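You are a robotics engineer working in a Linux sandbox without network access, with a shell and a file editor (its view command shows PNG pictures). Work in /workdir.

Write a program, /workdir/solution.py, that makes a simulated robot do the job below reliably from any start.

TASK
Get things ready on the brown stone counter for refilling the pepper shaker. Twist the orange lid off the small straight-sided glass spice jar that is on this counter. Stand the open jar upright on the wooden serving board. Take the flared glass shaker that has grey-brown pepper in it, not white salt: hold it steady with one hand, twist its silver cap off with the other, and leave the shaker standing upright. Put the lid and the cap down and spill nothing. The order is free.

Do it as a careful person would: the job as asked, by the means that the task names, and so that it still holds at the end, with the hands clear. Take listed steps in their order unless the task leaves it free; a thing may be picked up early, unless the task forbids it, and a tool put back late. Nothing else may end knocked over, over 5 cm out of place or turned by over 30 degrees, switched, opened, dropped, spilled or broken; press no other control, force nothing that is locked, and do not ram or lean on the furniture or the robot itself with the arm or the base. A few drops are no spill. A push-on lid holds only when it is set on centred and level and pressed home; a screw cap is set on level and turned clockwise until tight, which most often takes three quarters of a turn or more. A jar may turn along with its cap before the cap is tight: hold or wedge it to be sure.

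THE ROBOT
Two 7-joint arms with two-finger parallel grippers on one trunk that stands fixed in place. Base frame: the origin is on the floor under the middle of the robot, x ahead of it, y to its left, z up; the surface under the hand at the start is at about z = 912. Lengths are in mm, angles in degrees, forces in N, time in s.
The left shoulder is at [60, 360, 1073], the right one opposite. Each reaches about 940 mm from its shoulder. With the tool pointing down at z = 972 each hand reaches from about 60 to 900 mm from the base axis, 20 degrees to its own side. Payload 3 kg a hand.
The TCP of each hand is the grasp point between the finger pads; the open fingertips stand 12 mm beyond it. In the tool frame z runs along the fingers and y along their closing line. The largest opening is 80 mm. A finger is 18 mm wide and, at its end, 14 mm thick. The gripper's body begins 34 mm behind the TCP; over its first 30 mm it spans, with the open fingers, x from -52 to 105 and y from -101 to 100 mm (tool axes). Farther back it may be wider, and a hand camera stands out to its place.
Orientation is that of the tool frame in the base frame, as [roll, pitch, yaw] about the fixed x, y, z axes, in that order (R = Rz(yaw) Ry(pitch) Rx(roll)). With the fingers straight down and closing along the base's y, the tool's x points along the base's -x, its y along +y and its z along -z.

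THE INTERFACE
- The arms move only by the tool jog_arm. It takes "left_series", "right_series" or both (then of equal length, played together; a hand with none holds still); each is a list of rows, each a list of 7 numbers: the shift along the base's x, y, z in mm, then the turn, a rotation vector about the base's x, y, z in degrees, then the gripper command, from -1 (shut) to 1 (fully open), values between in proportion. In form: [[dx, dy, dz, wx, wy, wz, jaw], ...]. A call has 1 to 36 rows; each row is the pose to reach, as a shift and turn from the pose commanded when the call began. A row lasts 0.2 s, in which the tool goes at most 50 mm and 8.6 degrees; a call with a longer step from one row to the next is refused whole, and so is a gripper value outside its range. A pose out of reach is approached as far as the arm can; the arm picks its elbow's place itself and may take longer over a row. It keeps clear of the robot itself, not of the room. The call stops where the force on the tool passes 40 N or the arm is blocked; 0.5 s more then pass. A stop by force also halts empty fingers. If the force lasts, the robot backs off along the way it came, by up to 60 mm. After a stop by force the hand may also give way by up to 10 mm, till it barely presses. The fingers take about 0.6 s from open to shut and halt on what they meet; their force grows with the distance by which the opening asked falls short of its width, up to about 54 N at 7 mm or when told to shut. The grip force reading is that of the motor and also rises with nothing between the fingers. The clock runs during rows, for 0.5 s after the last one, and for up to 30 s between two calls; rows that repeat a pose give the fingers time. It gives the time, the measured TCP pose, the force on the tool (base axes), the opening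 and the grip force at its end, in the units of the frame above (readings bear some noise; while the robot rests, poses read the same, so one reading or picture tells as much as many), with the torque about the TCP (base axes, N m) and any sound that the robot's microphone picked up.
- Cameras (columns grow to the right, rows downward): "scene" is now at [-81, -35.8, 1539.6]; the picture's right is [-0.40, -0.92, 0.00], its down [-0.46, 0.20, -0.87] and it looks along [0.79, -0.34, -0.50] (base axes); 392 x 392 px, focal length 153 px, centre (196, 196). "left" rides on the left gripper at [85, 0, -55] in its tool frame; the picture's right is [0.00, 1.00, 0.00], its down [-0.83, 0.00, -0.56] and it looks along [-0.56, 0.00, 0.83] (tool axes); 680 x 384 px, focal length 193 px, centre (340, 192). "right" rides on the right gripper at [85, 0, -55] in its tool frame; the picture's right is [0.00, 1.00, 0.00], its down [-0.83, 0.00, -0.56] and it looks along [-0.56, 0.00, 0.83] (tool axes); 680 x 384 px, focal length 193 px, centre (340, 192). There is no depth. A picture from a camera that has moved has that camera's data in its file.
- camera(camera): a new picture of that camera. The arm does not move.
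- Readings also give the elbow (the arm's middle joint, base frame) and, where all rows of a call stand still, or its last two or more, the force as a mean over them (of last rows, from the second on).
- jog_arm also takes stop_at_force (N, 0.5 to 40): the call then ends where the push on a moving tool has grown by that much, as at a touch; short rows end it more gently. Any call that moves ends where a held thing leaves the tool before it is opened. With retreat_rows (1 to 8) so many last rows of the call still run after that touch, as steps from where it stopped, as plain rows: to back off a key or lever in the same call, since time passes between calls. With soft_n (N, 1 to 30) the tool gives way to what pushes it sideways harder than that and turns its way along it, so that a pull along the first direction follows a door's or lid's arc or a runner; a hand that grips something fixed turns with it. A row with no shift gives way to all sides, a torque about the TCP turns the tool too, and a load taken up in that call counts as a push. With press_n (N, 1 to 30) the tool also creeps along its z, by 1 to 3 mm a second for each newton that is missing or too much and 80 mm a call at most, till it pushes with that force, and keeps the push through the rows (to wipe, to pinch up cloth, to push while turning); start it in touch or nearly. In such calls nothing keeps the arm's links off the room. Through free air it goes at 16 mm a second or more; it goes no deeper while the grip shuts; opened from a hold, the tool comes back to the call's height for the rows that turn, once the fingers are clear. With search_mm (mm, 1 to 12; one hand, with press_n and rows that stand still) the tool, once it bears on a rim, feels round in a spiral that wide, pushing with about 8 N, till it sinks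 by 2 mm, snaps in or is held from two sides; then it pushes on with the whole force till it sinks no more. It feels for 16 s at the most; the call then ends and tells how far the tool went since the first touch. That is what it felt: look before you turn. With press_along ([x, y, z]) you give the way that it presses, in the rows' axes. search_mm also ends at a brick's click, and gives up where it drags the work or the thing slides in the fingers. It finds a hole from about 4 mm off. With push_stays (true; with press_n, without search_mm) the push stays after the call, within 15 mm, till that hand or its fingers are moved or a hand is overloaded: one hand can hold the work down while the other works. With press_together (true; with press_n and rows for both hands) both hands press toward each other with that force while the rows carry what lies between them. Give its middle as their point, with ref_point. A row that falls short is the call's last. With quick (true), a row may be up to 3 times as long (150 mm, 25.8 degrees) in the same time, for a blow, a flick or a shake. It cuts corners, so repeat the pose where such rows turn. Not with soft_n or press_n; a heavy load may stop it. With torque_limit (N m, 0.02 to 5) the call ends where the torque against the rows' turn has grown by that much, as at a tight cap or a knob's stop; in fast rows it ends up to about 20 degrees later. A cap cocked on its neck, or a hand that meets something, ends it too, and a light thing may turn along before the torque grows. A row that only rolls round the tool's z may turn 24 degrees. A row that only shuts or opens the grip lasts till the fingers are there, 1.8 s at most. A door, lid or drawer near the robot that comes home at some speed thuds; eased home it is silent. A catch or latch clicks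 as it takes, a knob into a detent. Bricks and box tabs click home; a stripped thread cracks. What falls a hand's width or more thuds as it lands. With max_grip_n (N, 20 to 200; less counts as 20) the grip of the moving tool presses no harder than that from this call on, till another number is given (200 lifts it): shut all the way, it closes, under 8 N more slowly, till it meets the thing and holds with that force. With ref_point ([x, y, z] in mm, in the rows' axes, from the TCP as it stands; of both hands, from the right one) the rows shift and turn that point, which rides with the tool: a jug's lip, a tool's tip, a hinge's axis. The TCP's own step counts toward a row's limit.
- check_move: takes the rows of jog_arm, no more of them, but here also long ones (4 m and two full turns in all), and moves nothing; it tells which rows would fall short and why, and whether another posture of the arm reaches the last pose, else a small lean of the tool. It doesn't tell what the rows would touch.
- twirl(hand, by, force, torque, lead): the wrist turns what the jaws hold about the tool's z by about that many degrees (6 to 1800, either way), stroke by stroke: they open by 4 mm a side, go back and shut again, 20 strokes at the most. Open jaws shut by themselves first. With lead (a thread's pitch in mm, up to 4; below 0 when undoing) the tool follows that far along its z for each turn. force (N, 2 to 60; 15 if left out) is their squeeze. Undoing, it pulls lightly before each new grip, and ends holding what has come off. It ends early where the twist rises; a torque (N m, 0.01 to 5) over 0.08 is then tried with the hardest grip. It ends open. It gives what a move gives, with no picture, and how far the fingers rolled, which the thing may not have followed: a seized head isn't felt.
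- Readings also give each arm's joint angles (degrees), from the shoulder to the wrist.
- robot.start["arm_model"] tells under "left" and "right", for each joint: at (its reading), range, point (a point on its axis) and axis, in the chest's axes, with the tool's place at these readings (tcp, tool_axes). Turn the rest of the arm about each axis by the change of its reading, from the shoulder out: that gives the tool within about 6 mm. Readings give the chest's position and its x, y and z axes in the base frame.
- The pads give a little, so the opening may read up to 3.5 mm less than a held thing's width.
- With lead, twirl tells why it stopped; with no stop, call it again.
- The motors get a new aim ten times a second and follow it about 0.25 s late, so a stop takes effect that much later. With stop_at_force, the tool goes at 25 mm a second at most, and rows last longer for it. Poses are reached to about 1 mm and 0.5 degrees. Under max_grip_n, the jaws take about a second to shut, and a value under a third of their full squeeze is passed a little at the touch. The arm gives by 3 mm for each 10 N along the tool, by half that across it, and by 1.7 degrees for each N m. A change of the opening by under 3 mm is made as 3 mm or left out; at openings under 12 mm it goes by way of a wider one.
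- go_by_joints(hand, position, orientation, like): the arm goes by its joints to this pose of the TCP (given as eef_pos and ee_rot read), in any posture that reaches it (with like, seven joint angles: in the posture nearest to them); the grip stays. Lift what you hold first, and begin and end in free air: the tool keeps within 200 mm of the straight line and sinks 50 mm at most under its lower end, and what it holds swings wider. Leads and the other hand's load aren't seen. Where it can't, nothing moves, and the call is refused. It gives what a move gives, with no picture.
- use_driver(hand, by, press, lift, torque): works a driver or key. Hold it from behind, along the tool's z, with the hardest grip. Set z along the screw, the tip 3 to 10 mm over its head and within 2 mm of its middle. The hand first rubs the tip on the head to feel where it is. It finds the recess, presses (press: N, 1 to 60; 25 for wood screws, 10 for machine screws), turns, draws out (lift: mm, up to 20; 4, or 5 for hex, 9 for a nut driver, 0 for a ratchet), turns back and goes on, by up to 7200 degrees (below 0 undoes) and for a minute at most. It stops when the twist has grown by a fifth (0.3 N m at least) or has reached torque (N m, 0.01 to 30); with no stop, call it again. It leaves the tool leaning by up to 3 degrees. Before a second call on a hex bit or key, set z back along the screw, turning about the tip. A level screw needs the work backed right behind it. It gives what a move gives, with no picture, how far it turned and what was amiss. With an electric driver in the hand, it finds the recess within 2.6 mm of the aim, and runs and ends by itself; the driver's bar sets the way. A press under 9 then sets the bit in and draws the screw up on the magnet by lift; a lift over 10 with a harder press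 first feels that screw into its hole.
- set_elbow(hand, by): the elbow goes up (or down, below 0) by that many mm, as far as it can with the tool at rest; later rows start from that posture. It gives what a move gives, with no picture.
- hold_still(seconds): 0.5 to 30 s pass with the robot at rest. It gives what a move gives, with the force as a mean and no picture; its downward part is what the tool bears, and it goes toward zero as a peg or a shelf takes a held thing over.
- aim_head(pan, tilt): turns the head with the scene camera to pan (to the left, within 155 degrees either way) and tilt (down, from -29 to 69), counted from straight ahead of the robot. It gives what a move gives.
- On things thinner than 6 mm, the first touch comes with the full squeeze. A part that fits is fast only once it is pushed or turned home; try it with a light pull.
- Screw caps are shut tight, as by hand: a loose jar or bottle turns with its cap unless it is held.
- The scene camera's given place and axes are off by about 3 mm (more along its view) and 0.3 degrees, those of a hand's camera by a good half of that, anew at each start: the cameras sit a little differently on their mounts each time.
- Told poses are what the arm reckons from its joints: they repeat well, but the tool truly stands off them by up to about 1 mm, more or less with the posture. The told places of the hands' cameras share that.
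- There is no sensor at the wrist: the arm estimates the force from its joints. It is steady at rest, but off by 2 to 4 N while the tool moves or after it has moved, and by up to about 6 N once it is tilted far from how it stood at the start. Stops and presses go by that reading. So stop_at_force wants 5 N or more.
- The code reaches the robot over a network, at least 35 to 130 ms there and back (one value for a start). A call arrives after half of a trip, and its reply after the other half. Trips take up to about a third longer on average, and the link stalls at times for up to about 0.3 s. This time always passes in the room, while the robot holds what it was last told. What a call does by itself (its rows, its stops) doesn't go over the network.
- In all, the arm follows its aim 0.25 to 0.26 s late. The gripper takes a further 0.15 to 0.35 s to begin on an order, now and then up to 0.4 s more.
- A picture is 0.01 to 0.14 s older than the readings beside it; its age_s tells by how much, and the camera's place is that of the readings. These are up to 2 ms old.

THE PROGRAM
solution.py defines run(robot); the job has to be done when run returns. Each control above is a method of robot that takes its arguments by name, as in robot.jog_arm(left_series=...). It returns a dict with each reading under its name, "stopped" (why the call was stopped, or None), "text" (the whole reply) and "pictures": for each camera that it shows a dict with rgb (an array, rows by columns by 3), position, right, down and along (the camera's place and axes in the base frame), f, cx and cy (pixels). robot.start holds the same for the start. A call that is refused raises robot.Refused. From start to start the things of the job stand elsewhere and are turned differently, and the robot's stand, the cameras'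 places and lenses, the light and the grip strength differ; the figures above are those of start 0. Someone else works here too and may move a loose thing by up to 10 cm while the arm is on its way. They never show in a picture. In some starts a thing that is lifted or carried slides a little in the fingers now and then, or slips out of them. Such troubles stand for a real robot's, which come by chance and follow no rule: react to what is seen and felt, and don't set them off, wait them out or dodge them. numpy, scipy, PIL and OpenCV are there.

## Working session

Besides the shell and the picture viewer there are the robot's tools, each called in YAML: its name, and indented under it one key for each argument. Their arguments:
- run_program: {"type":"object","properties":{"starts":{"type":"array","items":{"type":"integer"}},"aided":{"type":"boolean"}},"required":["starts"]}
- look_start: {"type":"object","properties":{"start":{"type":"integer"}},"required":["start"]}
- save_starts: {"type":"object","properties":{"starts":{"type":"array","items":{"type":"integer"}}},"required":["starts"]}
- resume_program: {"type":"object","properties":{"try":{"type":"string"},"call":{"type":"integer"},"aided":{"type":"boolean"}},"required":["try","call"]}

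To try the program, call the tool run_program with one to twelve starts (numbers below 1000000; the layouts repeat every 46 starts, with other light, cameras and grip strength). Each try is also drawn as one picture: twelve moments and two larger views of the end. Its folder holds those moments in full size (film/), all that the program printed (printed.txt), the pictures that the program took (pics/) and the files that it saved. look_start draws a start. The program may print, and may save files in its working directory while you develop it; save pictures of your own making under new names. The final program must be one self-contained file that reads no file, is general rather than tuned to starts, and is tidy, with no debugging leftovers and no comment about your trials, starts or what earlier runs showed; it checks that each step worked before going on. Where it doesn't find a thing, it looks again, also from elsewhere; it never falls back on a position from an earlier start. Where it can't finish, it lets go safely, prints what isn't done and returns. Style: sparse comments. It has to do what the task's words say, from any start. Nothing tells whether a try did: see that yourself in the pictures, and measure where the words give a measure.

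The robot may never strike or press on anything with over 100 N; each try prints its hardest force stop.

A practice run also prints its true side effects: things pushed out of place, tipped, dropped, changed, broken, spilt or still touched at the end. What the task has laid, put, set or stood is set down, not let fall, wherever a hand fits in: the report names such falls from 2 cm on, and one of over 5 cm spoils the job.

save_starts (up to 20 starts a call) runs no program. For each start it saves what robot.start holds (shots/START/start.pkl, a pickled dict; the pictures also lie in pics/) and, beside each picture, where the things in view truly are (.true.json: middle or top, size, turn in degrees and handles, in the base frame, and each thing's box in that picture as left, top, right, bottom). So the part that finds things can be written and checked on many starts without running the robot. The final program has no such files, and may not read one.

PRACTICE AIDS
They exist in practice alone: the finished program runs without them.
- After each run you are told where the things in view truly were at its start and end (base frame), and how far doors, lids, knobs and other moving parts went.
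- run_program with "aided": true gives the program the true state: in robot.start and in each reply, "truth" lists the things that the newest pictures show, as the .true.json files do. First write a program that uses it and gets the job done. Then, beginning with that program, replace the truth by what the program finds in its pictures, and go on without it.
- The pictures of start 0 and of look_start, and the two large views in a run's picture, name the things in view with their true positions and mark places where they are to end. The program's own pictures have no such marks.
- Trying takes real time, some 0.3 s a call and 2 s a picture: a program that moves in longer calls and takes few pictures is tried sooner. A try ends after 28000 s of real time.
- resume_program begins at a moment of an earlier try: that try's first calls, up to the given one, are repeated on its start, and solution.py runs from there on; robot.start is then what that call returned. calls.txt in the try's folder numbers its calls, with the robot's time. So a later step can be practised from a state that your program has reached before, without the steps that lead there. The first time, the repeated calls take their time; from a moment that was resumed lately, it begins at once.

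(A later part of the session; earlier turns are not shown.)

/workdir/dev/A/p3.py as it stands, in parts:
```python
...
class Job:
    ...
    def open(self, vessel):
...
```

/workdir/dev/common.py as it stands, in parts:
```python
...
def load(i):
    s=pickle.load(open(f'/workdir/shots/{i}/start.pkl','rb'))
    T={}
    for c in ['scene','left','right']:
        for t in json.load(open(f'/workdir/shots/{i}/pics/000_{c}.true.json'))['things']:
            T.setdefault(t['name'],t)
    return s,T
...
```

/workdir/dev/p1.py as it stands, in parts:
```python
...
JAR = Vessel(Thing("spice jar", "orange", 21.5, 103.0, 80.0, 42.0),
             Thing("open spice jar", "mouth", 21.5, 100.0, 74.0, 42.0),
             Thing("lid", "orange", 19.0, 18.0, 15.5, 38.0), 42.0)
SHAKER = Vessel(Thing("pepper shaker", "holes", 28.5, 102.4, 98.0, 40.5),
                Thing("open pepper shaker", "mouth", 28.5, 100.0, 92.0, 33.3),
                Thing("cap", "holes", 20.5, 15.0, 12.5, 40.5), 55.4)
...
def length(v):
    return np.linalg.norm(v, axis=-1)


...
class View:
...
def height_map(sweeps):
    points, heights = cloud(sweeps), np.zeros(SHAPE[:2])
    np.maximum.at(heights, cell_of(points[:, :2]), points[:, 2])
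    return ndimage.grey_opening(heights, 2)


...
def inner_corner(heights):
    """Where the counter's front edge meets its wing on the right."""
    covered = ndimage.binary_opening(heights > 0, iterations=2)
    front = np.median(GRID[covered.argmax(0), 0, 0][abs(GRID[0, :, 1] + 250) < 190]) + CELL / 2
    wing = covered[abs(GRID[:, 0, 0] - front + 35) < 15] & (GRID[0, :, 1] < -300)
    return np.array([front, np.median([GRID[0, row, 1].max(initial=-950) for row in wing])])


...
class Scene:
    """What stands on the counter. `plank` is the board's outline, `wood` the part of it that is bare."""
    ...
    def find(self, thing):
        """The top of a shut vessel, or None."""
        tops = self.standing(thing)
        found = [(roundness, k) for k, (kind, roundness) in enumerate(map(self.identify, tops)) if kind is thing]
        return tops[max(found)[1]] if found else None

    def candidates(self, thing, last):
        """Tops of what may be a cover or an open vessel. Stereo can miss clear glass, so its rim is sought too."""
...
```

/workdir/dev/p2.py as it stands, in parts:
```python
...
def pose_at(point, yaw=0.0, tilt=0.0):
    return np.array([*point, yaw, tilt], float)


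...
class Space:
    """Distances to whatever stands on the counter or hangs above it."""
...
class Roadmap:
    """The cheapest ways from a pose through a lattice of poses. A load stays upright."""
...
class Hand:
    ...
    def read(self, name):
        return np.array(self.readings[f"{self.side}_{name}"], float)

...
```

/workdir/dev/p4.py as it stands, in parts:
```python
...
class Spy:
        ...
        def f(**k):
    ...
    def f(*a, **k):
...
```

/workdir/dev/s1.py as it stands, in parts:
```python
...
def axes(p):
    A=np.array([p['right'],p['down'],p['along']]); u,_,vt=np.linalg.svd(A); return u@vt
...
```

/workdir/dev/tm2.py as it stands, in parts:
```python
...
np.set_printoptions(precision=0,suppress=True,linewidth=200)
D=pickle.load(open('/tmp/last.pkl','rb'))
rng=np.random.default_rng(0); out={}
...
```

run_program:
  starts: [95,128,108,107,98,102,96,110,94,100,129,135]
  aided: true

```text
start 95: the program ran to its end; ended at 791 s after 546 calls; force stops 0; side effects: none; picture: runs/024_start95/film.png
truly, at the start (base frame, mm): spice jar middle [573.0, -162.0, 962.0], turned 7.0 degrees; wooden serving board middle [654.0, -365.0, 922.0], turned 126.0 degrees; pepper shaker middle [650.0, -617.0, 961.0], turned 16.0 degrees; lid middle [573.0, -162.0, 1006.0], turned 7.0 degrees; stone counter spray bottle middle [540.0, -584.0, 1034.0], turned -172.0 degrees; salt shaker cap middle [625.0, -285.0, 1027.0], turned 125.0 degrees; blue sponge middle [379.0, -697.0, 991.0]; salt shaker middle [625.0, -285.0, 981.0], turned 125.0 degrees; blue sponge middle [359.0, -708.0, 961.0]; clear plastic tub middle [355.0, -700.0, 962.0], turned -88.0 degrees; kettle whistle cap middle [800.0, 77.0, 1045.0], turned to -0.0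 degrees (shut 0.0, open 70.0); blue sponge middle [375.0, -694.0, 931.0]; pepper shaker cap middle [650.0, -617.0, 1007.0], turned 16.0 degrees; paper towel roll middle [448.0, -910.0, 1082.0], turned -90.0 degrees; kettle lid middle [800.0, 200.0, 1062.0], turned -90.0 degrees; stovetop kettle middle [800.0, 182.0, 1050.0], turned -90.0 degrees
truly, at the end (base frame, mm): spice jar middle [615.0, -371.0, 982.0], turned 73.0 degrees; wooden serving board middle [654.0, -365.0, 922.0], turned 126.0 degrees; pepper shaker middle [556.0, -476.0, 961.0], turned 127.0 degrees; stone counter spray trigger middle [581.0, -578.0, 1123.0], turned to -0.0 degrees (shut 0.0, open 24.0); stone counter spray bottle middle [540.0, -584.0, 1034.0], turned -172.0 degrees; salt shaker cap middle [625.0, -285.0, 1027.0], turned 125.0 degrees; tealight middle [675.0, -442.0, 944.0], turned 125.0 degrees; glass tealight holder middle [675.0, -442.0, 945.0], turned 125.0 degrees; black serving spoon middle [905.0, -356.0, 1098.0], turned -169.0 degrees; tealight middle [705.0, -383.0, 943.0], turned -165.0 degrees; glass tealight holder middle [705.0, -383.0, 945.0], turned 125.0 degrees; salt shaker middle [625.0, -285.0, 981.0], turned 125.0 degrees; lid middle [480.0, -436.0, 921.0], turned -102.0 degrees; cream silicone spatula middle [911.0, -305.0, 1075.0], turned -147.0 degrees; pepper shaker cap middle [605.0, -120.0, 919.0], turned -157.0 degrees; black nylon turner middle [938.0, -390.0, 1079.0], turned -155.0 degrees
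truly, parts that move: kettle whistle cap turns from 0 (shut) to 70 (open) degrees: -0 at the start, -0 to -0 on the way, -0 at the end; stone counter spray trigger turns from 0 (shut) to 24 (open) degrees: -0 at the start, -0 to -0 on the way, -0 at the end; right front knob turns from 0 (shut) to 300 (open) degrees: 0 at the start, 0 to 0 on the way, 0 at the end; right rear knob turns from 0 (shut) to 300 (open) degrees: 0 at the start, 0 to 0 on the way, 0 at the end; warming zone knob turns from 0 (shut) to 300 (open) degrees: 0 at the start, 0 to 0 on the way, 0 at the end; top counter drawer slides from 0 (shut) to 420 (open) mm: 0 at the start, 0 to 0 on the way, 0 at the end; pepper mill top turns from 0 (shut) to 360 (open) degrees: 0 at the start, 0 to 0 on the way, 0 at the end
Done: both are open, and the jar stands on the board.

start 128: the program ran to its end; ended at 568 s after 360 calls; force stops 0; side effects: none; picture: runs/024_start128/film.png
truly, at the start (base frame, mm): spice jar middle [413.0, -45.0, 962.0], turned -41.0 degrees; wooden serving board middle [578.0, -222.0, 922.0], turned -157.0 degrees; pepper shaker middle [599.0, -496.0, 961.0], turned 122.0 degrees; lid middle [413.0, -45.0, 1006.0], turned -41.0 degrees; salt shaker cap middle [494.0, -231.0, 1027.0], turned -159.0 degrees; stone counter spray trigger middle [531.0, -578.0, 1123.0], turned to -0.0 degrees (shut 0.0, open 24.0); stone counter spray bottle middle [490.0, -583.0, 1034.0], turned -172.0 degrees; salt shaker middle [494.0, -231.0, 981.0], turned -159.0 degrees; pepper shaker cap middle [599.0, -496.0, 1007.0], turned 122.0 degrees; kettle whistle cap middle [750.0, 77.0, 1045.0], turned to -0.0 degrees (shut 0.0, open 70.0); tealight middle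 [608.0, -176.0, 943.0], turned -89.0 degrees; glass tealight holder middle [608.0, -176.0, 945.0], turned -159.0 degrees; blue sponge middle [329.0, -697.0, 991.0]; tealight middle [657.0, -219.0, 944.0], turned -159.0 degrees; glass tealight holder middle [657.0, -219.0, 945.0], turned -159.0 degrees; blue sponge middle [309.0, -708.0, 961.0]
truly, at the end (base frame, mm): spice jar middle [595.0, -250.0, 982.0], turned 85.0 degrees; wooden serving board middle [578.0, -222.0, 922.0], turned -157.0 degrees; pepper shaker middle [601.0, -496.0, 961.0], turned 167.0 degrees; stone counter spray trigger middle [531.0, -578.0, 1123.0], turned to -0.0 degrees (shut 0.0, open 24.0); salt shaker middle [494.0, -231.0, 981.0], turned -159.0 degrees; salt shaker cap middle [494.0, -231.0, 1027.0], turned -159.0 degrees; stone counter spray bottle middle [490.0, -583.0, 1034.0], turned -172.0 degrees; lid middle [535.0, -79.0, 921.0], turned -156.0 degrees; tealight middle [608.0, -176.0, 943.0], turned -89.0 degrees; glass tealight holder middle [608.0, -176.0, 945.0], turned -159.0 degrees; black serving spoon middle [855.0, -212.0, 1098.0], turned -169.0 degrees; tealight middle [657.0, -219.0, 944.0], turned -159.0 degrees; glass tealight holder middle [657.0, -219.0, 945.0], turned -159.0 degrees; black nylon turner middle [888.0, -246.0, 1079.0], turned -155.0 degrees; pepper mill top middle [926.0, -610.0, 1040.0], turned to 0.0 degrees (shut 0.0, open 360.0); blue sponge middle [329.0, -697.0, 991.0]
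truly, parts that move: stone counter spray trigger turns from 0 (shut) to 24 (open) degrees: -0 at the start, -0 to -0 on the way, -0 at the end; kettle whistle cap turns from 0 (shut) to 70 (open) degrees: -0 at the start, -0 to -0 on the way, -0 at the end; pepper mill top turns from 0 (shut) to 360 (open) degrees: 0 at the start, 0 to 0 on the way, 0 at the end; top counter drawer slides from 0 (shut) to 420 (open) mm: 0 at the start, 0 to 0 on the way, 0 at the end; cookbook back half turns from 172 (shut) to 0 (open) degrees: -0 at the start, -0 to -0 on the way, -0 at the end
Done: both are open, and the jar stands on the board.

start 108: the program ran to its end; ended at 487 s after 348 calls; force stops 0; side effects: none; picture: runs/024_start108/film.png
truly, at the start (base frame, mm): spice jar middle [405.0, -47.0, 962.0], turned 121.0 degrees; wooden serving board middle [688.0, -220.0, 922.0], turned -89.0 degrees; pepper shaker middle [393.0, -164.0, 961.0], turned -88.0 degrees; stone counter spray trigger middle [531.0, -578.0, 1123.0], turned to -0.0 degrees (shut 0.0, open 24.0); stone counter spray bottle middle [490.0, -583.0, 1034.0], turned -172.0 degrees; lid middle [405.0, -47.0, 1006.0], turned 121.0 degrees; salt shaker cap middle [666.0, -302.0, 1027.0], turned -90.0 degrees; pepper shaker cap middle [393.0, -164.0, 1007.0], turned -88.0 degrees; kettle whistle cap middle [750.0, 77.0, 1045.0], turned to -0.0 degrees (shut 0.0, open 70.0); salt shaker middle [666.0, -302.0, 981.0], turned -90.0 degrees; blue sponge middle [329.0, -697.0, 991.0]; kettle lid middle [750.0, 200.0, 1062.0], turned -90.0 degrees; black serving spoon middle [802.0, -246.0, 1098.0], turned -169.0 degrees; stovetop kettle middle [750.0, 182.0, 1050.0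], turned -90.0 degrees; blue sponge middle [309.0, -708.0, 961.0]; clear plastic tub middle [305.0, -700.0, 962.0], turned -88.0 degrees
truly, at the end (base frame, mm): spice jar middle [644.0, -114.0, 982.0], turned 77.0 degrees; wooden serving board middle [688.0, -220.0, 922.0], turned -89.0 degrees; pepper shaker middle [490.0, -185.0, 961.0], turned -93.0 degrees; stone counter spray trigger middle [531.0, -578.0, 1123.0], turned to -0.0 degrees (shut 0.0, open 24.0); salt shaker cap middle [666.0, -302.0, 1027.0], turned -90.0 degrees; stone counter spray bottle middle [490.0, -583.0, 1034.0], turned -172.0 degrees; pepper shaker cap middle [492.0, -315.0, 919.0], turned -124.0 degrees; lid middle [435.0, -415.0, 921.0], turned 38.0 degrees; black serving spoon middle [802.0, -246.0, 1098.0], turned -169.0 degrees; salt shaker middle [666.0, -302.0, 981.0], turned -90.0 degrees; black nylon turner middle [835.0, -280.0, 1079.0], turned -155.0 degrees; grey turner middle [868.0, -287.0, 1086.0], turned -155.0 degrees; cream silicone spatula middle [809.0, -195.0, 1075.0], turned -147.0 degrees; wooden turner middle [891.0, -282.0, 1081.0], turned -155.0 degrees; steel whisk middle [846.0, -167.0, 1069.0], turned -155.0 degrees; dark brown spatula middle [828.0, -174.0, 1074.0], turned -99.0 degrees
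truly, parts that move: stone counter spray trigger turns from 0 (shut) to 24 (open) degrees: -0 at the start, -0 to -0 on the way, -0 at the end; kettle whistle cap turns from 0 (shut) to 70 (open) degrees: -0 at the start, -0 to -0 on the way, -0 at the end; pepper mill top turns from 0 (shut) to 360 (open) degrees: 0 at the start, 0 to 0 on the way, 0 at the end; top counter drawer slides from 0 (shut) to 420 (open) mm: 0 at the start, 0 to 0 on the way, 0 at the end; cookbook back half turns from 172 (shut) to 0 (open) degrees: -0 at the start, -0 to -0 on the way, -0 at the end
Done: both are open, and the jar stands on the board.

start 107: the program ran to its end; ended at 520 s after 348 calls; force stops 0; side effects: none; picture: runs/024_start107/film.png
truly, at the start (base frame, mm): spice jar middle [431.0, -204.0, 962.0], turned 73.0 degrees; wooden serving board middle [626.0, -172.0, 922.0], turned -83.0 degrees; pepper shaker middle [487.0, -416.0, 961.0], turned 116.0 degrees; stone counter spray trigger middle [531.0, -578.0, 1123.0], turned to -0.0 degrees (shut 0.0, open 24.0); pepper shaker cap middle [487.0, -416.0, 1007.0], turned 116.0 degrees; kettle whistle cap middle [750.0, 77.0, 1045.0], turned to -0.0 degrees (shut 0.0, open 70.0); stone counter spray bottle middle [490.0, -583.0, 1034.0], turned -172.0 degrees; tealight middle [644.0, -95.0, 944.0], turned -84.0 degrees; tealight middle [590.0, -132.0, 943.0], turned -14.0 degrees; glass tealight holder middle [644.0, -95.0, 945.0], turned -84.0 degrees; glass tealight holder middle [590.0, -132.0, 945.0], turned -84.0 degrees; salt shaker cap middle [612.0, -256.0, 1027.0], turned -84.0 degrees; lid middle [431.0, -204.0, 1006.0], turned 73.0 degrees; steel whisk middle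 [852.0, -167.0, 1069.0], turned -155.0 degrees; cream silicone spatula middle [815.0, -195.0, 1075.0], turned -147.0 degrees; kettle lid middle [750.0, 200.0, 1062.0], turned -90.0 degrees
truly, at the end (base frame, mm): spice jar middle [591.0, -60.0, 982.0], turned 76.0 degrees; wooden serving board middle [626.0, -172.0, 922.0], turned -83.0 degrees; pepper shaker middle [485.0, -415.0, 961.0], turned 111.0 degrees; stone counter spray trigger middle [531.0, -578.0, 1123.0], turned to -0.0 degrees (shut 0.0, open 24.0); lid middle [495.0, -280.0, 921.0], turned 30.0 degrees; stone counter spray bottle middle [490.0, -583.0, 1034.0], turned -172.0 degrees; salt shaker cap middle [612.0, -256.0, 1027.0], turned -84.0 degrees; black serving spoon middle [808.0, -246.0, 1098.0], turned -169.0 degrees; pepper shaker cap middle [566.0, -395.0, 919.0], turned 59.0 degrees; salt shaker middle [612.0, -256.0, 981.0], turned -84.0 degrees; tealight middle [590.0, -132.0, 943.0], turned -14.0 degrees; glass tealight holder middle [590.0, -132.0, 945.0], turned -84.0 degrees; black nylon turner middle [841.0, -280.0, 1079.0], turned -155.0 degrees; grey turner middle [874.0, -287.0, 1086.0], turned -155.0 degrees; cream silicone spatula middle [815.0, -195.0, 1075.0], turned -147.0 degrees; steel whisk middle [852.0, -167.0, 1069.0], turned -155.0 degrees
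truly, parts that move: stone counter spray trigger turns from 0 (shut) to 24 (open) degrees: -0 at the start, -0 to -0 on the way, -0 at the end; kettle whistle cap turns from 0 (shut) to 70 (open) degrees: -0 at the start, -0 to -0 on the way, -0 at the end; top counter drawer slides from 0 (shut) to 420 (open) mm: 0 at the start, 0 to 0 on the way, 0 at the end
Done: both are open, and the jar stands on the board.

start 98: the program ran to its end; ended at 500 s after 345 calls; force stops 0; side effects: none; picture: runs/024_start98/film.png
truly, at the start (base frame, mm): spice jar middle [441.0, -150.0, 962.0], turned -164.0 degrees; wooden serving board middle [678.0, -220.0, 922.0], turned -89.0 degrees; pepper shaker middle [455.0, -266.0, 961.0], turned 154.0 degrees; stone counter spray trigger middle [531.0, -578.0, 1123.0], turned to -0.0 degrees (shut 0.0, open 24.0); kettle whistle cap middle [750.0, 77.0, 1045.0], turned to -0.0 degrees (shut 0.0, open 70.0); stone counter spray bottle middle [490.0, -583.0, 1034.0], turned -172.0 degrees; pepper shaker cap middle [455.0, -266.0, 1007.0], turned 154.0 degrees; kettle lid middle [750.0, 200.0, 1062.0], turned -90.0 degrees; lid middle [441.0, -150.0, 1006.0], turned -164.0 degrees; steel whisk middle [836.0, -167.0, 1069.0], turned -155.0 degrees; stovetop kettle middle [750.0, 182.0, 1050.0], turned -90.0 degrees; cream silicone spatula middle [799.0, -195.0, 1075.0], turned -147.0 degrees; blue sponge middle [329.0, -697.0, 991.0]; dark brown spatula middle [818.0, -174.0, 1074.0], turned -99.0 degrees; salt shaker cap middle [656.0, -302.0, 1027.0], turned -90.0 degrees; black serving spoon middle [792.0, -246.0, 1098.0], turned -169.0 degrees
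truly, at the end (base frame, mm): spice jar middle [627.0, -112.0, 982.0], turned -80.0 degrees; wooden serving board middle [678.0, -220.0, 922.0], turned -89.0 degrees; pepper shaker middle [495.0, -240.0, 961.0], turned 154.0 degrees; stone counter spray trigger middle [531.0, -578.0, 1123.0], turned to -0.0 degrees (shut 0.0, open 24.0); salt shaker cap middle [656.0, -302.0, 1027.0], turned -90.0 degrees; stone counter spray bottle middle [490.0, -583.0, 1034.0], turned -172.0 degrees; pepper shaker cap middle [495.0, -330.0, 919.0], turned 125.0 degrees; black serving spoon middle [792.0, -246.0, 1098.0], turned -169.0 degrees; lid middle [534.0, -84.0, 921.0], turned -105.0 degrees; salt shaker middle [656.0, -302.0, 981.0], turned -90.0 degrees; black nylon turner middle [825.0, -280.0, 1079.0], turned -155.0 degrees; grey turner middle [858.0, -287.0, 1086.0], turned -155.0 degrees; cream silicone spatula middle [799.0, -195.0, 1075.0], turned -147.0 degrees; wooden turner middle [881.0, -282.0, 1081.0], turned -155.0 degrees; steel whisk middle [836.0, -167.0, 1069.0], turned -155.0 degrees; dark brown spatula middle [818.0, -174.0, 1074.0], turned -99.0 degrees
truly, parts that move: stone counter spray trigger turns from 0 (shut) to 24 (open) degrees: -0 at the start, -0 to -0 on the way, -0 at the end; kettle whistle cap turns from 0 (shut) to 70 (open) degrees: -0 at the start, -0 to -0 on the way, -0 at the end; top counter drawer slides from 0 (shut) to 420 (open) mm: 0 at the start, 0 to 0 on the way, 0 at the end; cookbook back half turns from 172 (shut) to 0 (open) degrees: -0 at the start, -0 to -0 on the way, -0 at the end
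Done: both are open, and the jar stands on the board.

start 102: the program ran to its end; ended at 520 s after 350 calls; force stops 0; side effects: none; picture: runs/024_start102/film.png
truly, at the start (base frame, mm): spice jar middle [464.0, -60.0, 962.0], turned -154.0 degrees; wooden serving board middle [685.0, -276.0, 922.0], turned -79.0 degrees; pepper shaker middle [493.0, -392.0, 961.0], turned 29.0 degrees; lid middle [464.0, -60.0, 1006.0], turned -154.0 degrees; stone counter spray trigger middle [581.0, -578.0, 1123.0], turned to -0.0 degrees (shut 0.0, open 24.0); kettle whistle cap middle [800.0, 77.0, 1045.0], turned to -0.0 degrees (shut 0.0, open 70.0); pepper shaker cap middle [493.0, -392.0, 1007.0], turned 29.0 degrees; stone counter spray bottle middle [540.0, -583.0, 1034.0], turned -172.0 degrees; tealight middle [698.0, -198.0, 944.0], turned -80.0 degrees; glass tealight holder middle [698.0, -198.0, 945.0], turned -80.0 degrees; tealight middle [646.0, -238.0, 943.0], turned -10.0 degrees; glass tealight holder middle [646.0, -238.0, 945.0], turned -80.0 degrees; kettle lid middle [800.0, 200.0, 1062.0], turned -90.0 degrees; stovetop kettle middle [800.0, 182.0, 1050.0], turned -90.0 degrees; blue sponge middle [379.0, -697.0, 991.0]; cream silicone spatula middle [912.0, -164.0, 1075.0], turned -147.0 degrees
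truly, at the end (base frame, mm): spice jar middle [640.0, -169.0, 982.0], turned -149.0 degrees; wooden serving board middle [685.0, -276.0, 922.0], turned -79.0 degrees; pepper shaker middle [485.0, -415.0, 961.0], turned 29.0 degrees; stone counter spray trigger middle [581.0, -578.0, 1123.0], turned to -0.0 degrees (shut 0.0, open 24.0); salt shaker cap middle [677.0, -361.0, 1027.0], turned -80.0 degrees; stone counter spray bottle middle [540.0, -583.0, 1034.0], turned -172.0 degrees; salt shaker middle [677.0, -361.0, 981.0], turned -80.0 degrees; lid middle [539.0, -290.0, 921.0], turned 161.0 degrees; pepper shaker cap middle [565.0, -436.0, 919.0], turned -96.0 degrees; tealight middle [646.0, -238.0, 943.0], turned -10.0 degrees; black serving spoon middle [905.0, -215.0, 1098.0], turned -169.0 degrees; glass tealight holder middle [646.0, -238.0, 945.0], turned -80.0 degrees; tealight middle [698.0, -198.0, 944.0], turned -80.0 degrees; glass tealight holder middle [698.0, -198.0, 945.0], turned -80.0 degrees; black nylon turner middle [938.0, -249.0, 1079.0], turned -155.0 degrees; pepper mill top middle [976.0, -610.0, 1040.0], turned to 0.0 degrees (shut 0.0, open 360.0)
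truly, parts that move: stone counter spray trigger turns from 0 (shut) to 24 (open) degrees: -0 at the start, -0 to -0 on the way, -0 at the end; kettle whistle cap turns from 0 (shut) to 70 (open) degrees: -0 at the start, -0 to -0 on the way, -0 at the end; pepper mill top turns from 0 (shut) to 360 (open) degrees: 0 at the start, 0 to 0 on the way, 0 at the end; top counter drawer slides from 0 (shut) to 420 (open) mm: 0 at the start, 0 to 0 on the way, 0 at the end; right front knob turns from 0 (shut) to 300 (open) degrees: 0 at the start, 0 to 0 on the way, 0 at the end
Done: both are open, and the jar stands on the board.

start 96: the program ran to its end; ended at 476 s after 347 calls; force stops 0; side effects: none; picture: runs/024_start96/film.png
truly, at the start (base frame, mm): spice jar middle [509.0, -175.0, 962.0], turned -77.0 degrees; wooden serving board middle [730.0, -220.0, 922.0], turned -88.0 degrees; pepper shaker middle [445.0, -299.0, 961.0], turned 165.0 degrees; stone counter spray trigger middle [581.0, -578.0, 1123.0], turned to -0.0 degrees (shut 0.0, open 24.0); stone counter spray bottle middle [540.0, -583.0, 1034.0], turned -172.0 degrees; lid middle [509.0, -175.0, 1006.0], turned -77.0 degrees; pepper shaker cap middle [445.0, -299.0, 1007.0], turned 165.0 degrees; blue sponge middle [379.0, -697.0, 991.0]; kettle whistle cap middle [800.0, 77.0, 1045.0], turned to -0.0 degrees (shut 0.0, open 70.0); blue sponge middle [359.0, -708.0, 961.0]; clear plastic tub middle [355.0, -700.0, 962.0], turned -88.0 degrees; blue sponge middle [375.0, -694.0, 931.0]; kettle lid middle [800.0, 200.0, 1062.0], turned -90.0 degrees; steel whisk middle [888.0, -167.0, 1069.0], turned -155.0 degrees; cream silicone spatula middle [851.0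, -195.0, 1075.0], turned -147.0 degrees; salt shaker cap middle [708.0, -302.0, 1027.0], turned -90.0 degrees
truly, at the end (base frame, mm): spice jar middle [681.0, -110.0, 982.0], turned -72.0 degrees; wooden serving board middle [730.0, -220.0, 922.0], turned -89.0 degrees; pepper shaker middle [542.0, -215.0, 961.0], turned 165.0 degrees; stone counter spray trigger middle [581.0, -578.0, 1123.0], turned to -0.0 degrees (shut 0.0, open 24.0); salt shaker cap middle [708.0, -302.0, 1027.0], turned -90.0 degrees; stone counter spray bottle middle [540.0, -583.0, 1034.0], turned -172.0 degrees; black serving spoon middle [844.0, -246.0, 1098.0], turned -169.0 degrees; salt shaker middle [708.0, -302.0, 981.0], turned -90.0 degrees; pepper shaker cap middle [490.0, -414.0, 919.0], turned 120.0 degrees; lid middle [565.0, -299.0, 921.0], turned -104.0 degrees; black nylon turner middle [877.0, -280.0, 1079.0], turned -155.0 degrees; grey turner middle [910.0, -287.0, 1086.0], turned -155.0 degrees; cream silicone spatula middle [851.0, -195.0, 1075.0], turned -147.0 degrees; wooden turner middle [933.0, -282.0, 1081.0], turned -155.0 degrees; steel whisk middle [888.0, -167.0, 1069.0], turned -155.0 degrees; dark brown spatula middle [870.0, -174.0, 1074.0], turned -99.0 degrees
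truly, parts that move: stone counter spray trigger turns from 0 (shut) to 24 (open) degrees: -0 at the start, -0 to -0 on the way, -0 at the end; kettle whistle cap turns from 0 (shut) to 70 (open) degrees: -0 at the start, -0 to -0 on the way, -0 at the end; top counter drawer slides from 0 (shut) to 420 (open) mm: 0 at the start, 0 to 0 on the way, 0 at the end
Done: both are open, and the jar stands on the board.

start 110: the program ran to its end; ended at 545 s after 359 calls; force stops 0; side effects: none; picture: runs/024_start110/film.png
truly, at the start (base frame, mm): spice jar middle [576.0, -43.0, 962.0], turned -56.0 degrees; wooden serving board middle [692.0, -334.0, 922.0], turned 87.0 degrees; pepper shaker middle [448.0, -497.0, 961.0], turned -13.0 degrees; stone counter spray trigger middle [581.0, -578.0, 1123.0], turned to -0.0 degrees (shut 0.0, open 24.0); pepper shaker cap middle [448.0, -497.0, 1007.0], turned -13.0 degrees; lid middle [576.0, -43.0, 1006.0], turned -56.0 degrees; stone counter spray bottle middle [540.0, -583.0, 1034.0], turned -172.0 degrees; blue sponge middle [379.0, -697.0, 991.0]; tealight middle [660.0, -406.0, 944.0], turned 85.0 degrees; blue sponge middle [359.0, -708.0, 961.0]; glass tealight holder middle [660.0, -406.0, 945.0], turned 85.0 degrees; clear plastic tub middle [355.0, -700.0, 962.0], turned -88.0 degrees; blue sponge middle [375.0, -694.0, 931.0]; kettle whistle cap middle [800.0, 77.0, 1045.0], turned to -0.0 degrees (shut 0.0, open 70.0); salt shaker cap middle [721.0, -254.0, 1027.0], turned 85.0 degrees; tealight middle [720.0, -381.0, 943.0], turned 155.0 degrees
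truly, at the end (base frame, mm): spice jar middle [659.0, -319.0, 982.0], turned -26.0 degrees; wooden serving board middle [692.0, -334.0, 922.0], turned 86.0 degrees; pepper shaker middle [476.0, -390.0, 961.0], turned -23.0 degrees; stone counter spray trigger middle [581.0, -578.0, 1123.0], turned to -0.0 degrees (shut 0.0, open 24.0); stone counter spray bottle middle [540.0, -583.0, 1034.0], turned -172.0 degrees; tealight middle [660.0, -406.0, 944.0], turned 85.0 degrees; glass tealight holder middle [660.0, -406.0, 945.0], turned 85.0 degrees; salt shaker cap middle [721.0, -254.0, 1027.0], turned 85.0 degrees; tealight middle [720.0, -381.0, 943.0], turned 155.0 degrees; glass tealight holder middle [720.0, -381.0, 945.0], turned 85.0 degrees; black serving spoon middle [905.0, -290.0, 1098.0], turned -169.0 degrees; lid middle [544.0, -339.0, 921.0], turned 149.0 degrees; salt shaker middle [721.0, -254.0, 981.0], turned 85.0 degrees; black nylon turner middle [938.0, -324.0, 1079.0], turned -155.0 degrees; cream silicone spatula middle [912.0, -239.0, 1075.0], turned -147.0 degrees; grey turner middle [971.0, -331.0, 1086.0], turned -155.0 degrees
truly, parts that move: stone counter spray trigger turns from 0 (shut) to 24 (open) degrees: -0 at the start, -0 to -0 on the way, -0 at the end; kettle whistle cap turns from 0 (shut) to 70 (open) degrees: -0 at the start, -0 to -0 on the way, -0 at the end; right front knob turns from 0 (shut) to 300 (open) degrees: 0 at the start, 0 to 0 on the way, 0 at the end; right rear knob turns from 0 (shut) to 300 (open) degrees: 0 at the start, 0 to 0 on the way, 0 at the end; top counter drawer slides from 0 (shut) to 420 (open) mm: 0 at the start, 0 to 0 on the way, 0 at the end
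Done: both are open, and the jar stands on the board.

start 94: the program did not end by itself; ended at 222 s after 190 calls; force stops 0; side effects: spice jar is still touched; picture: runs/024_start94/film.png
truly, at the start (base frame, mm): spice jar middle [466.0, -154.0, 962.0], turned -143.0 degrees; wooden serving board middle [691.0, -194.0, 922.0], turned -88.0 degrees; pepper shaker middle [458.0, -448.0, 961.0], turned 104.0 degrees; stone counter spray trigger middle [481.0, -578.0, 1123.0], turned to -0.0 degrees (shut 0.0, open 24.0); pepper shaker cap middle [458.0, -448.0, 1007.0], turned 104.0 degrees; stone counter spray bottle middle [440.0, -583.0, 1034.0], turned -172.0 degrees; lid middle [466.0, -154.0, 1006.0], turned -143.0 degrees; kettle whistle cap middle [700.0, 77.0, 1045.0], turned to -0.0 degrees (shut 0.0, open 70.0); blue sponge middle [279.0, -697.0, 991.0]; kettle lid middle [700.0, 200.0, 1062.0], turned -90.0 degrees; cream silicone spatula middle [812.0, -169.0, 1075.0], turned -147.0 degrees; steel whisk middle [849.0, -141.0, 1069.0], turned -155.0 degrees; tealight middle [659.0, -150.0, 943.0], turned -20.0 degrees; stovetop kettle middle [700.0, 182.0, 1050.0], turned -90.0 degrees; black serving spoon middle [805.0, -220.0, 1098.0], turned -169.0 degrees; glass tealight holder middle [659.0, -150.0, 945.0], turned -90.0 degrees
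truly, at the end (base frame, mm): spice jar middle [369.0, -206.0, 962.0], turned -134.0 degrees; wooden serving board middle [691.0, -194.0, 922.0], turned -88.0 degrees; pepper shaker middle [458.0, -448.0, 961.0], turned 104.0 degrees; lid middle [473.0, -291.0, 921.0], turned -180.0 degrees; stone counter spray trigger middle [481.0, -578.0, 1123.0], turned to -0.0 degrees (shut 0.0, open 24.0); pepper shaker cap middle [458.0, -448.0, 1007.0], turned 104.0 degrees; stone counter spray bottle middle [440.0, -583.0, 1034.0], turned -172.0 degrees; tealight middle [659.0, -150.0, 943.0], turned -20.0 degrees; glass tealight holder middle [659.0, -150.0, 945.0], turned -90.0 degrees; top counter drawer middle [592.0, -238.0, 747.0], slid to 0.0 (shut 0.0, open 420.0); salt shaker middle [669.0, -276.0, 981.0], turned -90.0 degrees; salt shaker cap middle [669.0, -276.0, 1027.0], turned -90.0 degrees; tealight middle [717.0, -119.0, 944.0], turned -90.0 degrees; glass tealight holder middle [717.0, -119.0, 945.0], turned -90.0 degrees; black serving spoon middle [805.0, -220.0, 1098.0], turned -169.0 degrees; black nylon turner middle [838.0, -254.0, 1079.0], turned -155.0 degrees
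truly, parts that move: stone counter spray trigger turns from 0 (shut) to 24 (open) degrees: -0 at the start, -0 to -0 on the way, -0 at the end; kettle whistle cap turns from 0 (shut) to 70 (open) degrees: -0 at the start, -0 to -0 on the way, -0 at the end; top counter drawer slides from 0 (shut) to 420 (open) mm: 0 at the start, 0 to 0 on the way, 0 at the end; right page weight turns from 0 (shut) to 250 (open) degrees: -0 at the start, -0 to -0 on the way, -0 at the end; pepper mill top turns from 0 (shut) to 360 (open) degrees: 0 at the start, 0 to 0 on the way, 0 at the end

start 100: the program ran to its end; ended at 503 s after 352 calls; force stops 0; side effects: none; picture: runs/024_start100/film.png
truly, at the start (base frame, mm): spice jar middle [525.0, -197.0, 962.0], turned -18.0 degrees; wooden serving board middle [741.0, -271.0, 922.0], turned -88.0 degrees; pepper shaker middle [560.0, -488.0, 961.0], turned 126.0 degrees; stone counter spray trigger middle [531.0, -578.0, 1123.0], turned to -0.0 degrees (shut 0.0, open 24.0); stone counter spray bottle middle [490.0, -583.0, 1034.0], turned -172.0 degrees; lid middle [525.0, -197.0, 1006.0], turned -18.0 degrees; pepper shaker cap middle [560.0, -488.0, 1007.0], turned 126.0 degrees; kettle whistle cap middle [750.0, 77.0, 1045.0], turned to -0.0 degrees (shut 0.0, open 70.0); blue sponge middle [329.0, -697.0, 991.0]; blue sponge middle [309.0, -708.0, 961.0]; clear plastic tub middle [305.0, -700.0, 962.0], turned -88.0 degrees; kettle lid middle [750.0, 200.0, 1062.0], turned -90.0 degrees; blue sponge middle [325.0, -694.0, 931.0]; stovetop kettle middle [750.0, 182.0, 1050.0], turned -90.0 degrees
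truly, at the end (base frame, mm): spice jar middle [690.0, -165.0, 982.0], turned -15.0 degrees; wooden serving board middle [741.0, -271.0, 922.0], turned -89.0 degrees; pepper shaker middle [573.0, -470.0, 961.0], turned 171.0 degrees; stone counter spray trigger middle [531.0, -578.0, 1123.0], turned to -0.0 degrees (shut 0.0, open 24.0); salt shaker cap middle [719.0, -353.0, 1027.0], turned -90.0 degrees; stone counter spray bottle middle [490.0, -583.0, 1034.0], turned -172.0 degrees; salt shaker middle [719.0, -353.0, 981.0], turned -90.0 degrees; black serving spoon middle [855.0, -297.0, 1098.0], turned -169.0 degrees; pepper shaker cap middle [551.0, -100.0, 919.0], turned 109.0 degrees; lid middle [556.0, -316.0, 921.0], turned -61.0 degrees; black nylon turner middle [888.0, -331.0, 1079.0], turned -155.0 degrees; cream silicone spatula middle [862.0, -246.0, 1075.0], turned -147.0 degrees; grey turner middle [921.0, -338.0, 1086.0], turned -155.0 degrees; tealight middle [709.0, -227.0, 943.0], turned -20.0 degrees; glass tealight holder middle [709.0, -227.0, 945.0], turned -90.0 degrees; wooden turner middle [944.0, -333.0, 1081.0], turned -155.0 degrees
truly, parts that move: stone counter spray trigger turns from 0 (shut) to 24 (open) degrees: -0 at the start, -0 to -0 on the way, -0 at the end; kettle whistle cap turns from 0 (shut) to 70 (open) degrees: -0 at the start, -0 to -0 on the way, -0 at the end; pepper mill top turns from 0 (shut) to 360 (open) degrees: 0 at the start, 0 to 0 on the way, 0 at the end; right front knob turns from 0 (shut) to 300 (open) degrees: 0 at the start, 0 to 0 on the way, 0 at the end; top counter drawer slides from 0 (shut) to 420 (open) mm: 0 at the start, 0 to 0 on the way, 0 at the end; cookbook back half turns from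 172 (shut) to 0 (open) degrees: -0 at the start, -0 to -0 on the way, -0 at the end; right page weight turns from 0 (shut) to 250 (open) degrees: -0 at the start, -0 to -0 on the way, -0 at the end
Done: both are open, and the jar stands on the board.

start 129: the program ran to its end; ended at 573 s after 422 calls; force stops 0; side effects: none; picture: runs/024_start129/film.png
truly, at the start (base frame, mm): spice jar middle [429.0, -36.0, 962.0], turned -4.0 degrees; wooden serving board middle [741.0, -255.0, 922.0], turned -88.0 degrees; pepper shaker middle [541.0, -401.0, 961.0], turned 119.0 degrees; pepper shaker cap middle [541.0, -401.0, 1007.0], turned 119.0 degrees; stone counter spray trigger middle [531.0, -578.0, 1123.0], turned to -0.0 degrees (shut 0.0, open 24.0); kettle whistle cap middle [750.0, 77.0, 1045.0], turned to -0.0 degrees (shut 0.0, open 70.0); lid middle [429.0, -36.0, 1006.0], turned -4.0 degrees; stone counter spray bottle middle [490.0, -583.0, 1034.0], turned -172.0 degrees; kettle lid middle [750.0, 200.0, 1062.0], turned -90.0 degrees; stovetop kettle middle [750.0, 182.0, 1050.0], turned -90.0 degrees; salt shaker cap middle [719.0, -337.0, 1027.0], turned -90.0 degrees; right front knob middle [927.0, 51.0, 1127.0], turned to 0.0 degrees (shut 0.0, open 300.0); salt shaker middle [719.0, -337.0, 981.0], turned -90.0 degrees; right rear knob middle [927.0, 124.0, 1127.0], turned to 0.0 degrees (shut 0.0, open 300.0); blue sponge middle [329.0, -697.0, 991.0]; steel whisk middle [899.0, -202.0, 1069.0], turned -155.0 degrees
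truly, at the end (base frame, mm): spice jar middle [696.0, -145.0, 982.0], turned 5.0 degrees; wooden serving board middle [741.0, -255.0, 922.0], turned -89.0 degrees; pepper shaker middle [537.0, -401.0, 961.0], turned 114.0 degrees; stone counter spray trigger middle [531.0, -578.0, 1123.0], turned to -0.0 degrees (shut 0.0, open 24.0); stone counter spray bottle middle [490.0, -583.0, 1034.0], turned -172.0 degrees; salt shaker cap middle [719.0, -337.0, 1027.0], turned -90.0 degrees; lid middle [574.0, -155.0, 921.0], turned -36.0 degrees; salt shaker middle [719.0, -337.0, 981.0], turned -90.0 degrees; pepper shaker cap middle [568.0, -311.0, 919.0], turned 76.0 degrees; black serving spoon middle [855.0, -281.0, 1098.0], turned -169.0 degrees; blue sponge middle [329.0, -697.0, 991.0]; black nylon turner middle [888.0, -315.0, 1079.0], turned -155.0 degrees; cream silicone spatula middle [862.0, -230.0, 1075.0], turned -147.0 degrees; tealight middle [709.0, -211.0, 943.0], turned -20.0 degrees; glass tealight holder middle [709.0, -211.0, 945.0], turned -90.0 degrees; grey turner middle [921.0, -322.0, 1086.0], turned -155.0 degrees
truly, parts that move: stone counter spray trigger turns from 0 (shut) to 24 (open) degrees: -0 at the start, -0 to -0 on the way, -0 at the end; kettle whistle cap turns from 0 (shut) to 70 (open) degrees: -0 at the start, -0 to -0 on the way, -0 at the end; right front knob turns from 0 (shut) to 300 (open) degrees: 0 at the start, 0 to 0 on the way, 0 at the end; right rear knob turns from 0 (shut) to 300 (open) degrees: 0 at the start, 0 to 0 on the way, 0 at the end; pepper mill top turns from 0 (shut) to 360 (open) degrees: 0 at the start, 0 to 0 on the way, 0 at the end; top counter drawer slides from 0 (shut) to 420 (open)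 mm: 0 at the start, 0 to 0 on the way, 0 at the end; cookbook back half turns from 172 (shut) to 0 (open) degrees: -0 at the start, -0 to -0 on the way, -0 at the end
Setback: the pepper shaker isn't to be found
Done: both are open, and the jar stands on the board.

start 135: the program ran to its end; ended at 510 s after 350 calls; force stops 0; side effects: none; picture: runs/024_start135/film.png
truly, at the start (base frame, mm): spice jar middle [522.0, -40.0, 962.0], turned 80.0 degrees; wooden serving board middle [691.0, -267.0, 922.0], turned -89.0 degrees; pepper shaker middle [430.0, -375.0, 961.0], turned -147.0 degrees; stone counter spray trigger middle [481.0, -578.0, 1123.0], turned to -0.0 degrees (shut 0.0, open 24.0); pepper shaker cap middle [430.0, -375.0, 1007.0], turned -147.0 degrees; salt shaker cap middle [669.0, -349.0, 1027.0], turned -90.0 degrees; stone counter spray bottle middle [440.0, -583.0, 1034.0], turned -172.0 degrees; kettle whistle cap middle [700.0, 77.0, 1045.0], turned to -0.0 degrees (shut 0.0, open 70.0); lid middle [522.0, -40.0, 1006.0], turned 80.0 degrees; kettle lid middle [700.0, 200.0, 1062.0], turned -90.0 degrees; salt shaker middle [669.0, -349.0, 981.0], turned -90.0 degrees; stovetop kettle middle [700.0, 182.0, 1050.0], turned -90.0 degrees; black serving spoon middle [805.0, -293.0, 1098.0], turned -169.0 degrees; right front knob middle [877.0, 51.0, 1127.0], turned to 0.0 degrees (shut 0.0, open 300.0); right rear knob middle [877.0, 124.0, 1127.0], turned to 0.0 degrees (shut 0.0, open 300.0); tealight middle [659.0, -223.0, 943.0], turned -20.0 degrees
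truly, at the end (base frame, mm): spice jar middle [644.0, -155.0, 982.0], turned 79.0 degrees; wooden serving board middle [691.0, -267.0, 922.0], turned -89.0 degrees; pepper shaker middle [445.0, -379.0, 961.0], turned -147.0 degrees; stone counter spray trigger middle [481.0, -578.0, 1123.0], turned to -0.0 degrees (shut 0.0, open 24.0); lid middle [505.0, -150.0, 921.0], turned 39.0 degrees; salt shaker cap middle [669.0, -349.0, 1027.0], turned -90.0 degrees; pepper shaker cap middle [485.0, -306.0, 919.0], turned 172.0 degrees; stone counter spray bottle middle [440.0, -583.0, 1034.0], turned -172.0 degrees; salt shaker middle [669.0, -349.0, 981.0], turned -90.0 degrees; black serving spoon middle [805.0, -293.0, 1098.0], turned -169.0 degrees; black nylon turner middle [838.0, -327.0, 1079.0], turned -155.0 degrees; cream silicone spatula middle [811.0, -242.0, 1075.0], turned -147.0 degrees; grey turner middle [871.0, -334.0, 1086.0], turned -155.0 degrees; tealight middle [659.0, -223.0, 943.0], turned -20.0 degrees; glass tealight holder middle [659.0, -223.0, 945.0], turned -90.0 degrees; wooden turner middle [894.0, -329.0, 1081.0], turned -155.0 degrees
truly, parts that move: stone counter spray trigger turns from 0 (shut) to 24 (open) degrees: -0 at the start, -0 to -0 on the way, -0 at the end; kettle whistle cap turns from 0 (shut) to 70 (open) degrees: -0 at the start, -0 to -0 on the way, -0 at the end; right front knob turns from 0 (shut) to 300 (open) degrees: 0 at the start, 0 to 0 on the way, 0 at the end; right rear knob turns from 0 (shut) to 300 (open) degrees: 0 at the start, 0 to 0 on the way, 0 at the end; warming zone knob turns from 0 (shut) to 300 (open) degrees: 0 at the start, 0 to 0 on the way, 0 at the end; top counter drawer slides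 from 0 (shut) to 420 (open) mm: 0 at the start, 0 to 0 on the way, 0 at the end; cookbook back half turns from 172 (shut) to 0 (open) degrees: -0 at the start, -0 to -0 on the way, -0 at the end; right page weight turns from 0 (shut) to 250 (open) degrees: -0 at the start, -0 to -0 on the way, -0 at the end
Done: both are open, and the jar stands on the board.
```

```bash
cd /workdir/dev; cat ../runs/024_start94/printed.txt | tail; tail -25 ../runs/024_start94/log.txt | cut -c1-220; tail -5 ../runs/024_start94/calls.txt; cat lg.sh
```

```text
   TRUTH 110 lid [ 368. -205. 1034.    1.]
110 t 156.4 R [368.7, -205.2, 1039.6] yaw 137 w 37.8 g 54.7 F [0.8, 0.7, 0.7] swing -52 | w 41.3  
== carry
111 t 157.2 R [368.6, -205.1, 1039.4] yaw 137 w 37.8 g 54.7 F [0.9, 0.5, 0.5] swing -52 | w 41.3  
   TRUTH 112 lid [ 413. -238. 1033.    0.]
112 t 160.2 R [413.6, -238.3, 1039.1] yaw 135 w 37.8 g 54.9 F [-1.5, 0.1, 0.6] swing -58 | w 41.3  
   TRUTH 113 lid [ 447. -261.  981.    0.]
113 t 163.5 R [447.1, -261.7, 986.5] yaw 135 w 37.8 g 54.2 F [0.1, -0.1, 1.6] swing -49 | w 41.3  
   TRUTH 114 lid [ 480. -285.  929.    0.]
114 t 166.9 R [480.1, -285.1, 934.5] yaw 135 w 37.8 g 54.7 F [0.7, -1.5, 2.7] swing -25 | w 41.3  
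== set_down
   TRUTH 115 lid [ 480. -285.  921.    0.]
115 t 169.7 R [479.8, -285.0, 926.9] yaw 135 w 37.8 g 54.9 F [-0.3, 0.4, 2.7] swing -22 | w 41.3 STOP stopped in row 11 (right hand): the force on the tool changed by as much as was asked; the 
   TRUTH 116 lid [ 473. -291.  921.    0.]
116 t 171.2 R [479.8, -285.1, 926.9] yaw 135 w 57.7 g 0.0 F [-0.3, 0.4, 2.3] swing -22 | w 41.3  
117 t 173.0 R [479.7, -284.8, 957.9] yaw 135 w 57.7 g 0.1 F [0.1, 0.1, 1.8] swing -32 | w 41.3  
118 t 174.5 R [479.7, -284.8, 957.9] yaw 135 w 79.8 g 0.1 F [0.1, -0.1, 1.9] swing -32 | w 41.3  
   locate (([ 473. , -290.6, 930. ]), 0.7425605654716492) lid moved 8.8 0.0s
120 t 179.0 R [369.3, -205.4, 1059.7] yaw 66 w 79.8 g 0.1 F [0.4, -1.1, 0.7] swing -5 | w 41.3  
121 t 180.0 R [369.4, -205.2, 1045.0] yaw 66 w 79.8 g 0.2 F [0.3, -1.1, 0.9] swing -5 | w 41.3  
   locate (([ 368.8, -213. , 1015. ]), 0.10490372031927109) spice jar moved 8.0 0.1s
   measure None  0.1s
== search lid
== survey
   locate (([ 251.3, -260.4, 1012. ]), 0.37884294986724854) open spice jar moved 129.9 4.8s
186 219.6 s camera
187 220.6 s jog_arm
188 220.6 s camera
189 221.6 s jog_arm
190 221.7 s camera
#!/bin/bash
# short view of a log
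cut -c1-330 ../runs/$1/log.txt | grep "^==\|ELBOW\|TROUBLE\|way\|choose_\|STOP\|\['\|\[\"\|corner" | grep -v "STOP stopped in row [0-9]* (right hand): the force on the tool changed by as much as was asked; the $" | grep -v "== carry\|== set_down\|== shift" | sed 's/np.float64//g; s/array//g; s/  */ /g' | cut -c1-${2:-170}
```

```bash
cd /workdir/dev; free -m; ulimit -a | grep -i "mem\|cpu"; cat > tmem.py <<'EOF'
import sys,time,pickle,tracemalloc,resource
exec(open('p1.py').read()+open('p2.py').read()+open('p3.py').read())
V,T=pickle.load(open('/tmp/last.pkl','rb'))['021_start16']; V=[View(*v) for v in V]; S=[[V[0]]]
for a,b in zip(V,V[1:]):
    if length(a.axes[2]-b.axes[2])<.05 and 35<length(a.position-b.position)<60: S[-1].append(b)
    else: S.append([b])
tracemalloc.start()
def m(name,f):
    tracemalloc.reset_peak(); t=time.process_time(); r=f(); print('%-10s peak %4d MB  cpu %.1f s  maxrss %d'%(name,tracemalloc.get_traced_memory()[1]/1e6,time.process_time()-t,resource.getrusage(0).ru_maxrss/1e3),flush=True); return r
H=m('heights',lambda:height_map(S)); sc=m('scene',lambda:Scene(V,H)); m('find',lambda:sc.find(JAR.shut))
print(m('cand',lambda:sc.candidates(SHAKER.open,np.array([450,-150,1012.])))[-1],T)
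c=inner_corner(H); sp=m('space',lambda:Space(H,sc,c))
m('road load',lambda:Roadmap(sp,pose_at((420,-210,986),0,-20),0,42,JAR.open)); m('road hand',lambda:Roadmap(sp,pose_at((420,-210,1060),0,-20),0,80))
EOF
python3 tmem.py; grep -h "locate.*open.*moved\| way \|choose_" ../runs/024_start108/log.txt | sed 's/.* \([0-9.]*s\)$/\1/' | tr '\n' ' '
```

```text
               total        used        free      shared  buff/cache   available
Mem:            3984         359        3631          13         224        3625
Swap:              0           0           0
max locked memory           (kbytes, -l) 8192
max memory size             (kbytes, -m) unlimited
cpu time                   (seconds, -t) unlimited
virtual memory              (kbytes, -v) unlimited
heights    peak  160 MB  cpu 6.2 s  maxrss 424
scene      peak  201 MB  cpu 2.8 s  maxrss 424
find       peak    4 MB  cpu 0.2 s  maxrss 424
cand       peak  527 MB  cpu 9.3 s  maxrss 676
[ 490.4 -188.  1012. ] {'spice jar': array([ 636., -111.,  982.,    0.]), 'pepper shaker': array([ 490., -191.,  962.,    0.])}
space      peak   67 MB  cpu 0.2 s  maxrss 676
road load  peak  633 MB  cpu 4.6 s  maxrss 757
road hand  peak  241 MB  cpu 0.7 s  maxrss 757
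0.4s 0.4s 0.4s 0.0s 0.0s 0.2s 0.0s 0.0s 0.1s 0.0s 0.0s 2.4s 2.4s 0.3s 0.3s 0.0s 0.0s 0.1s 0.0s 0.0s 0.0s 0.0s 0.0s 0.0s 3.8s 2.4s 3.1s 2.6s 
```

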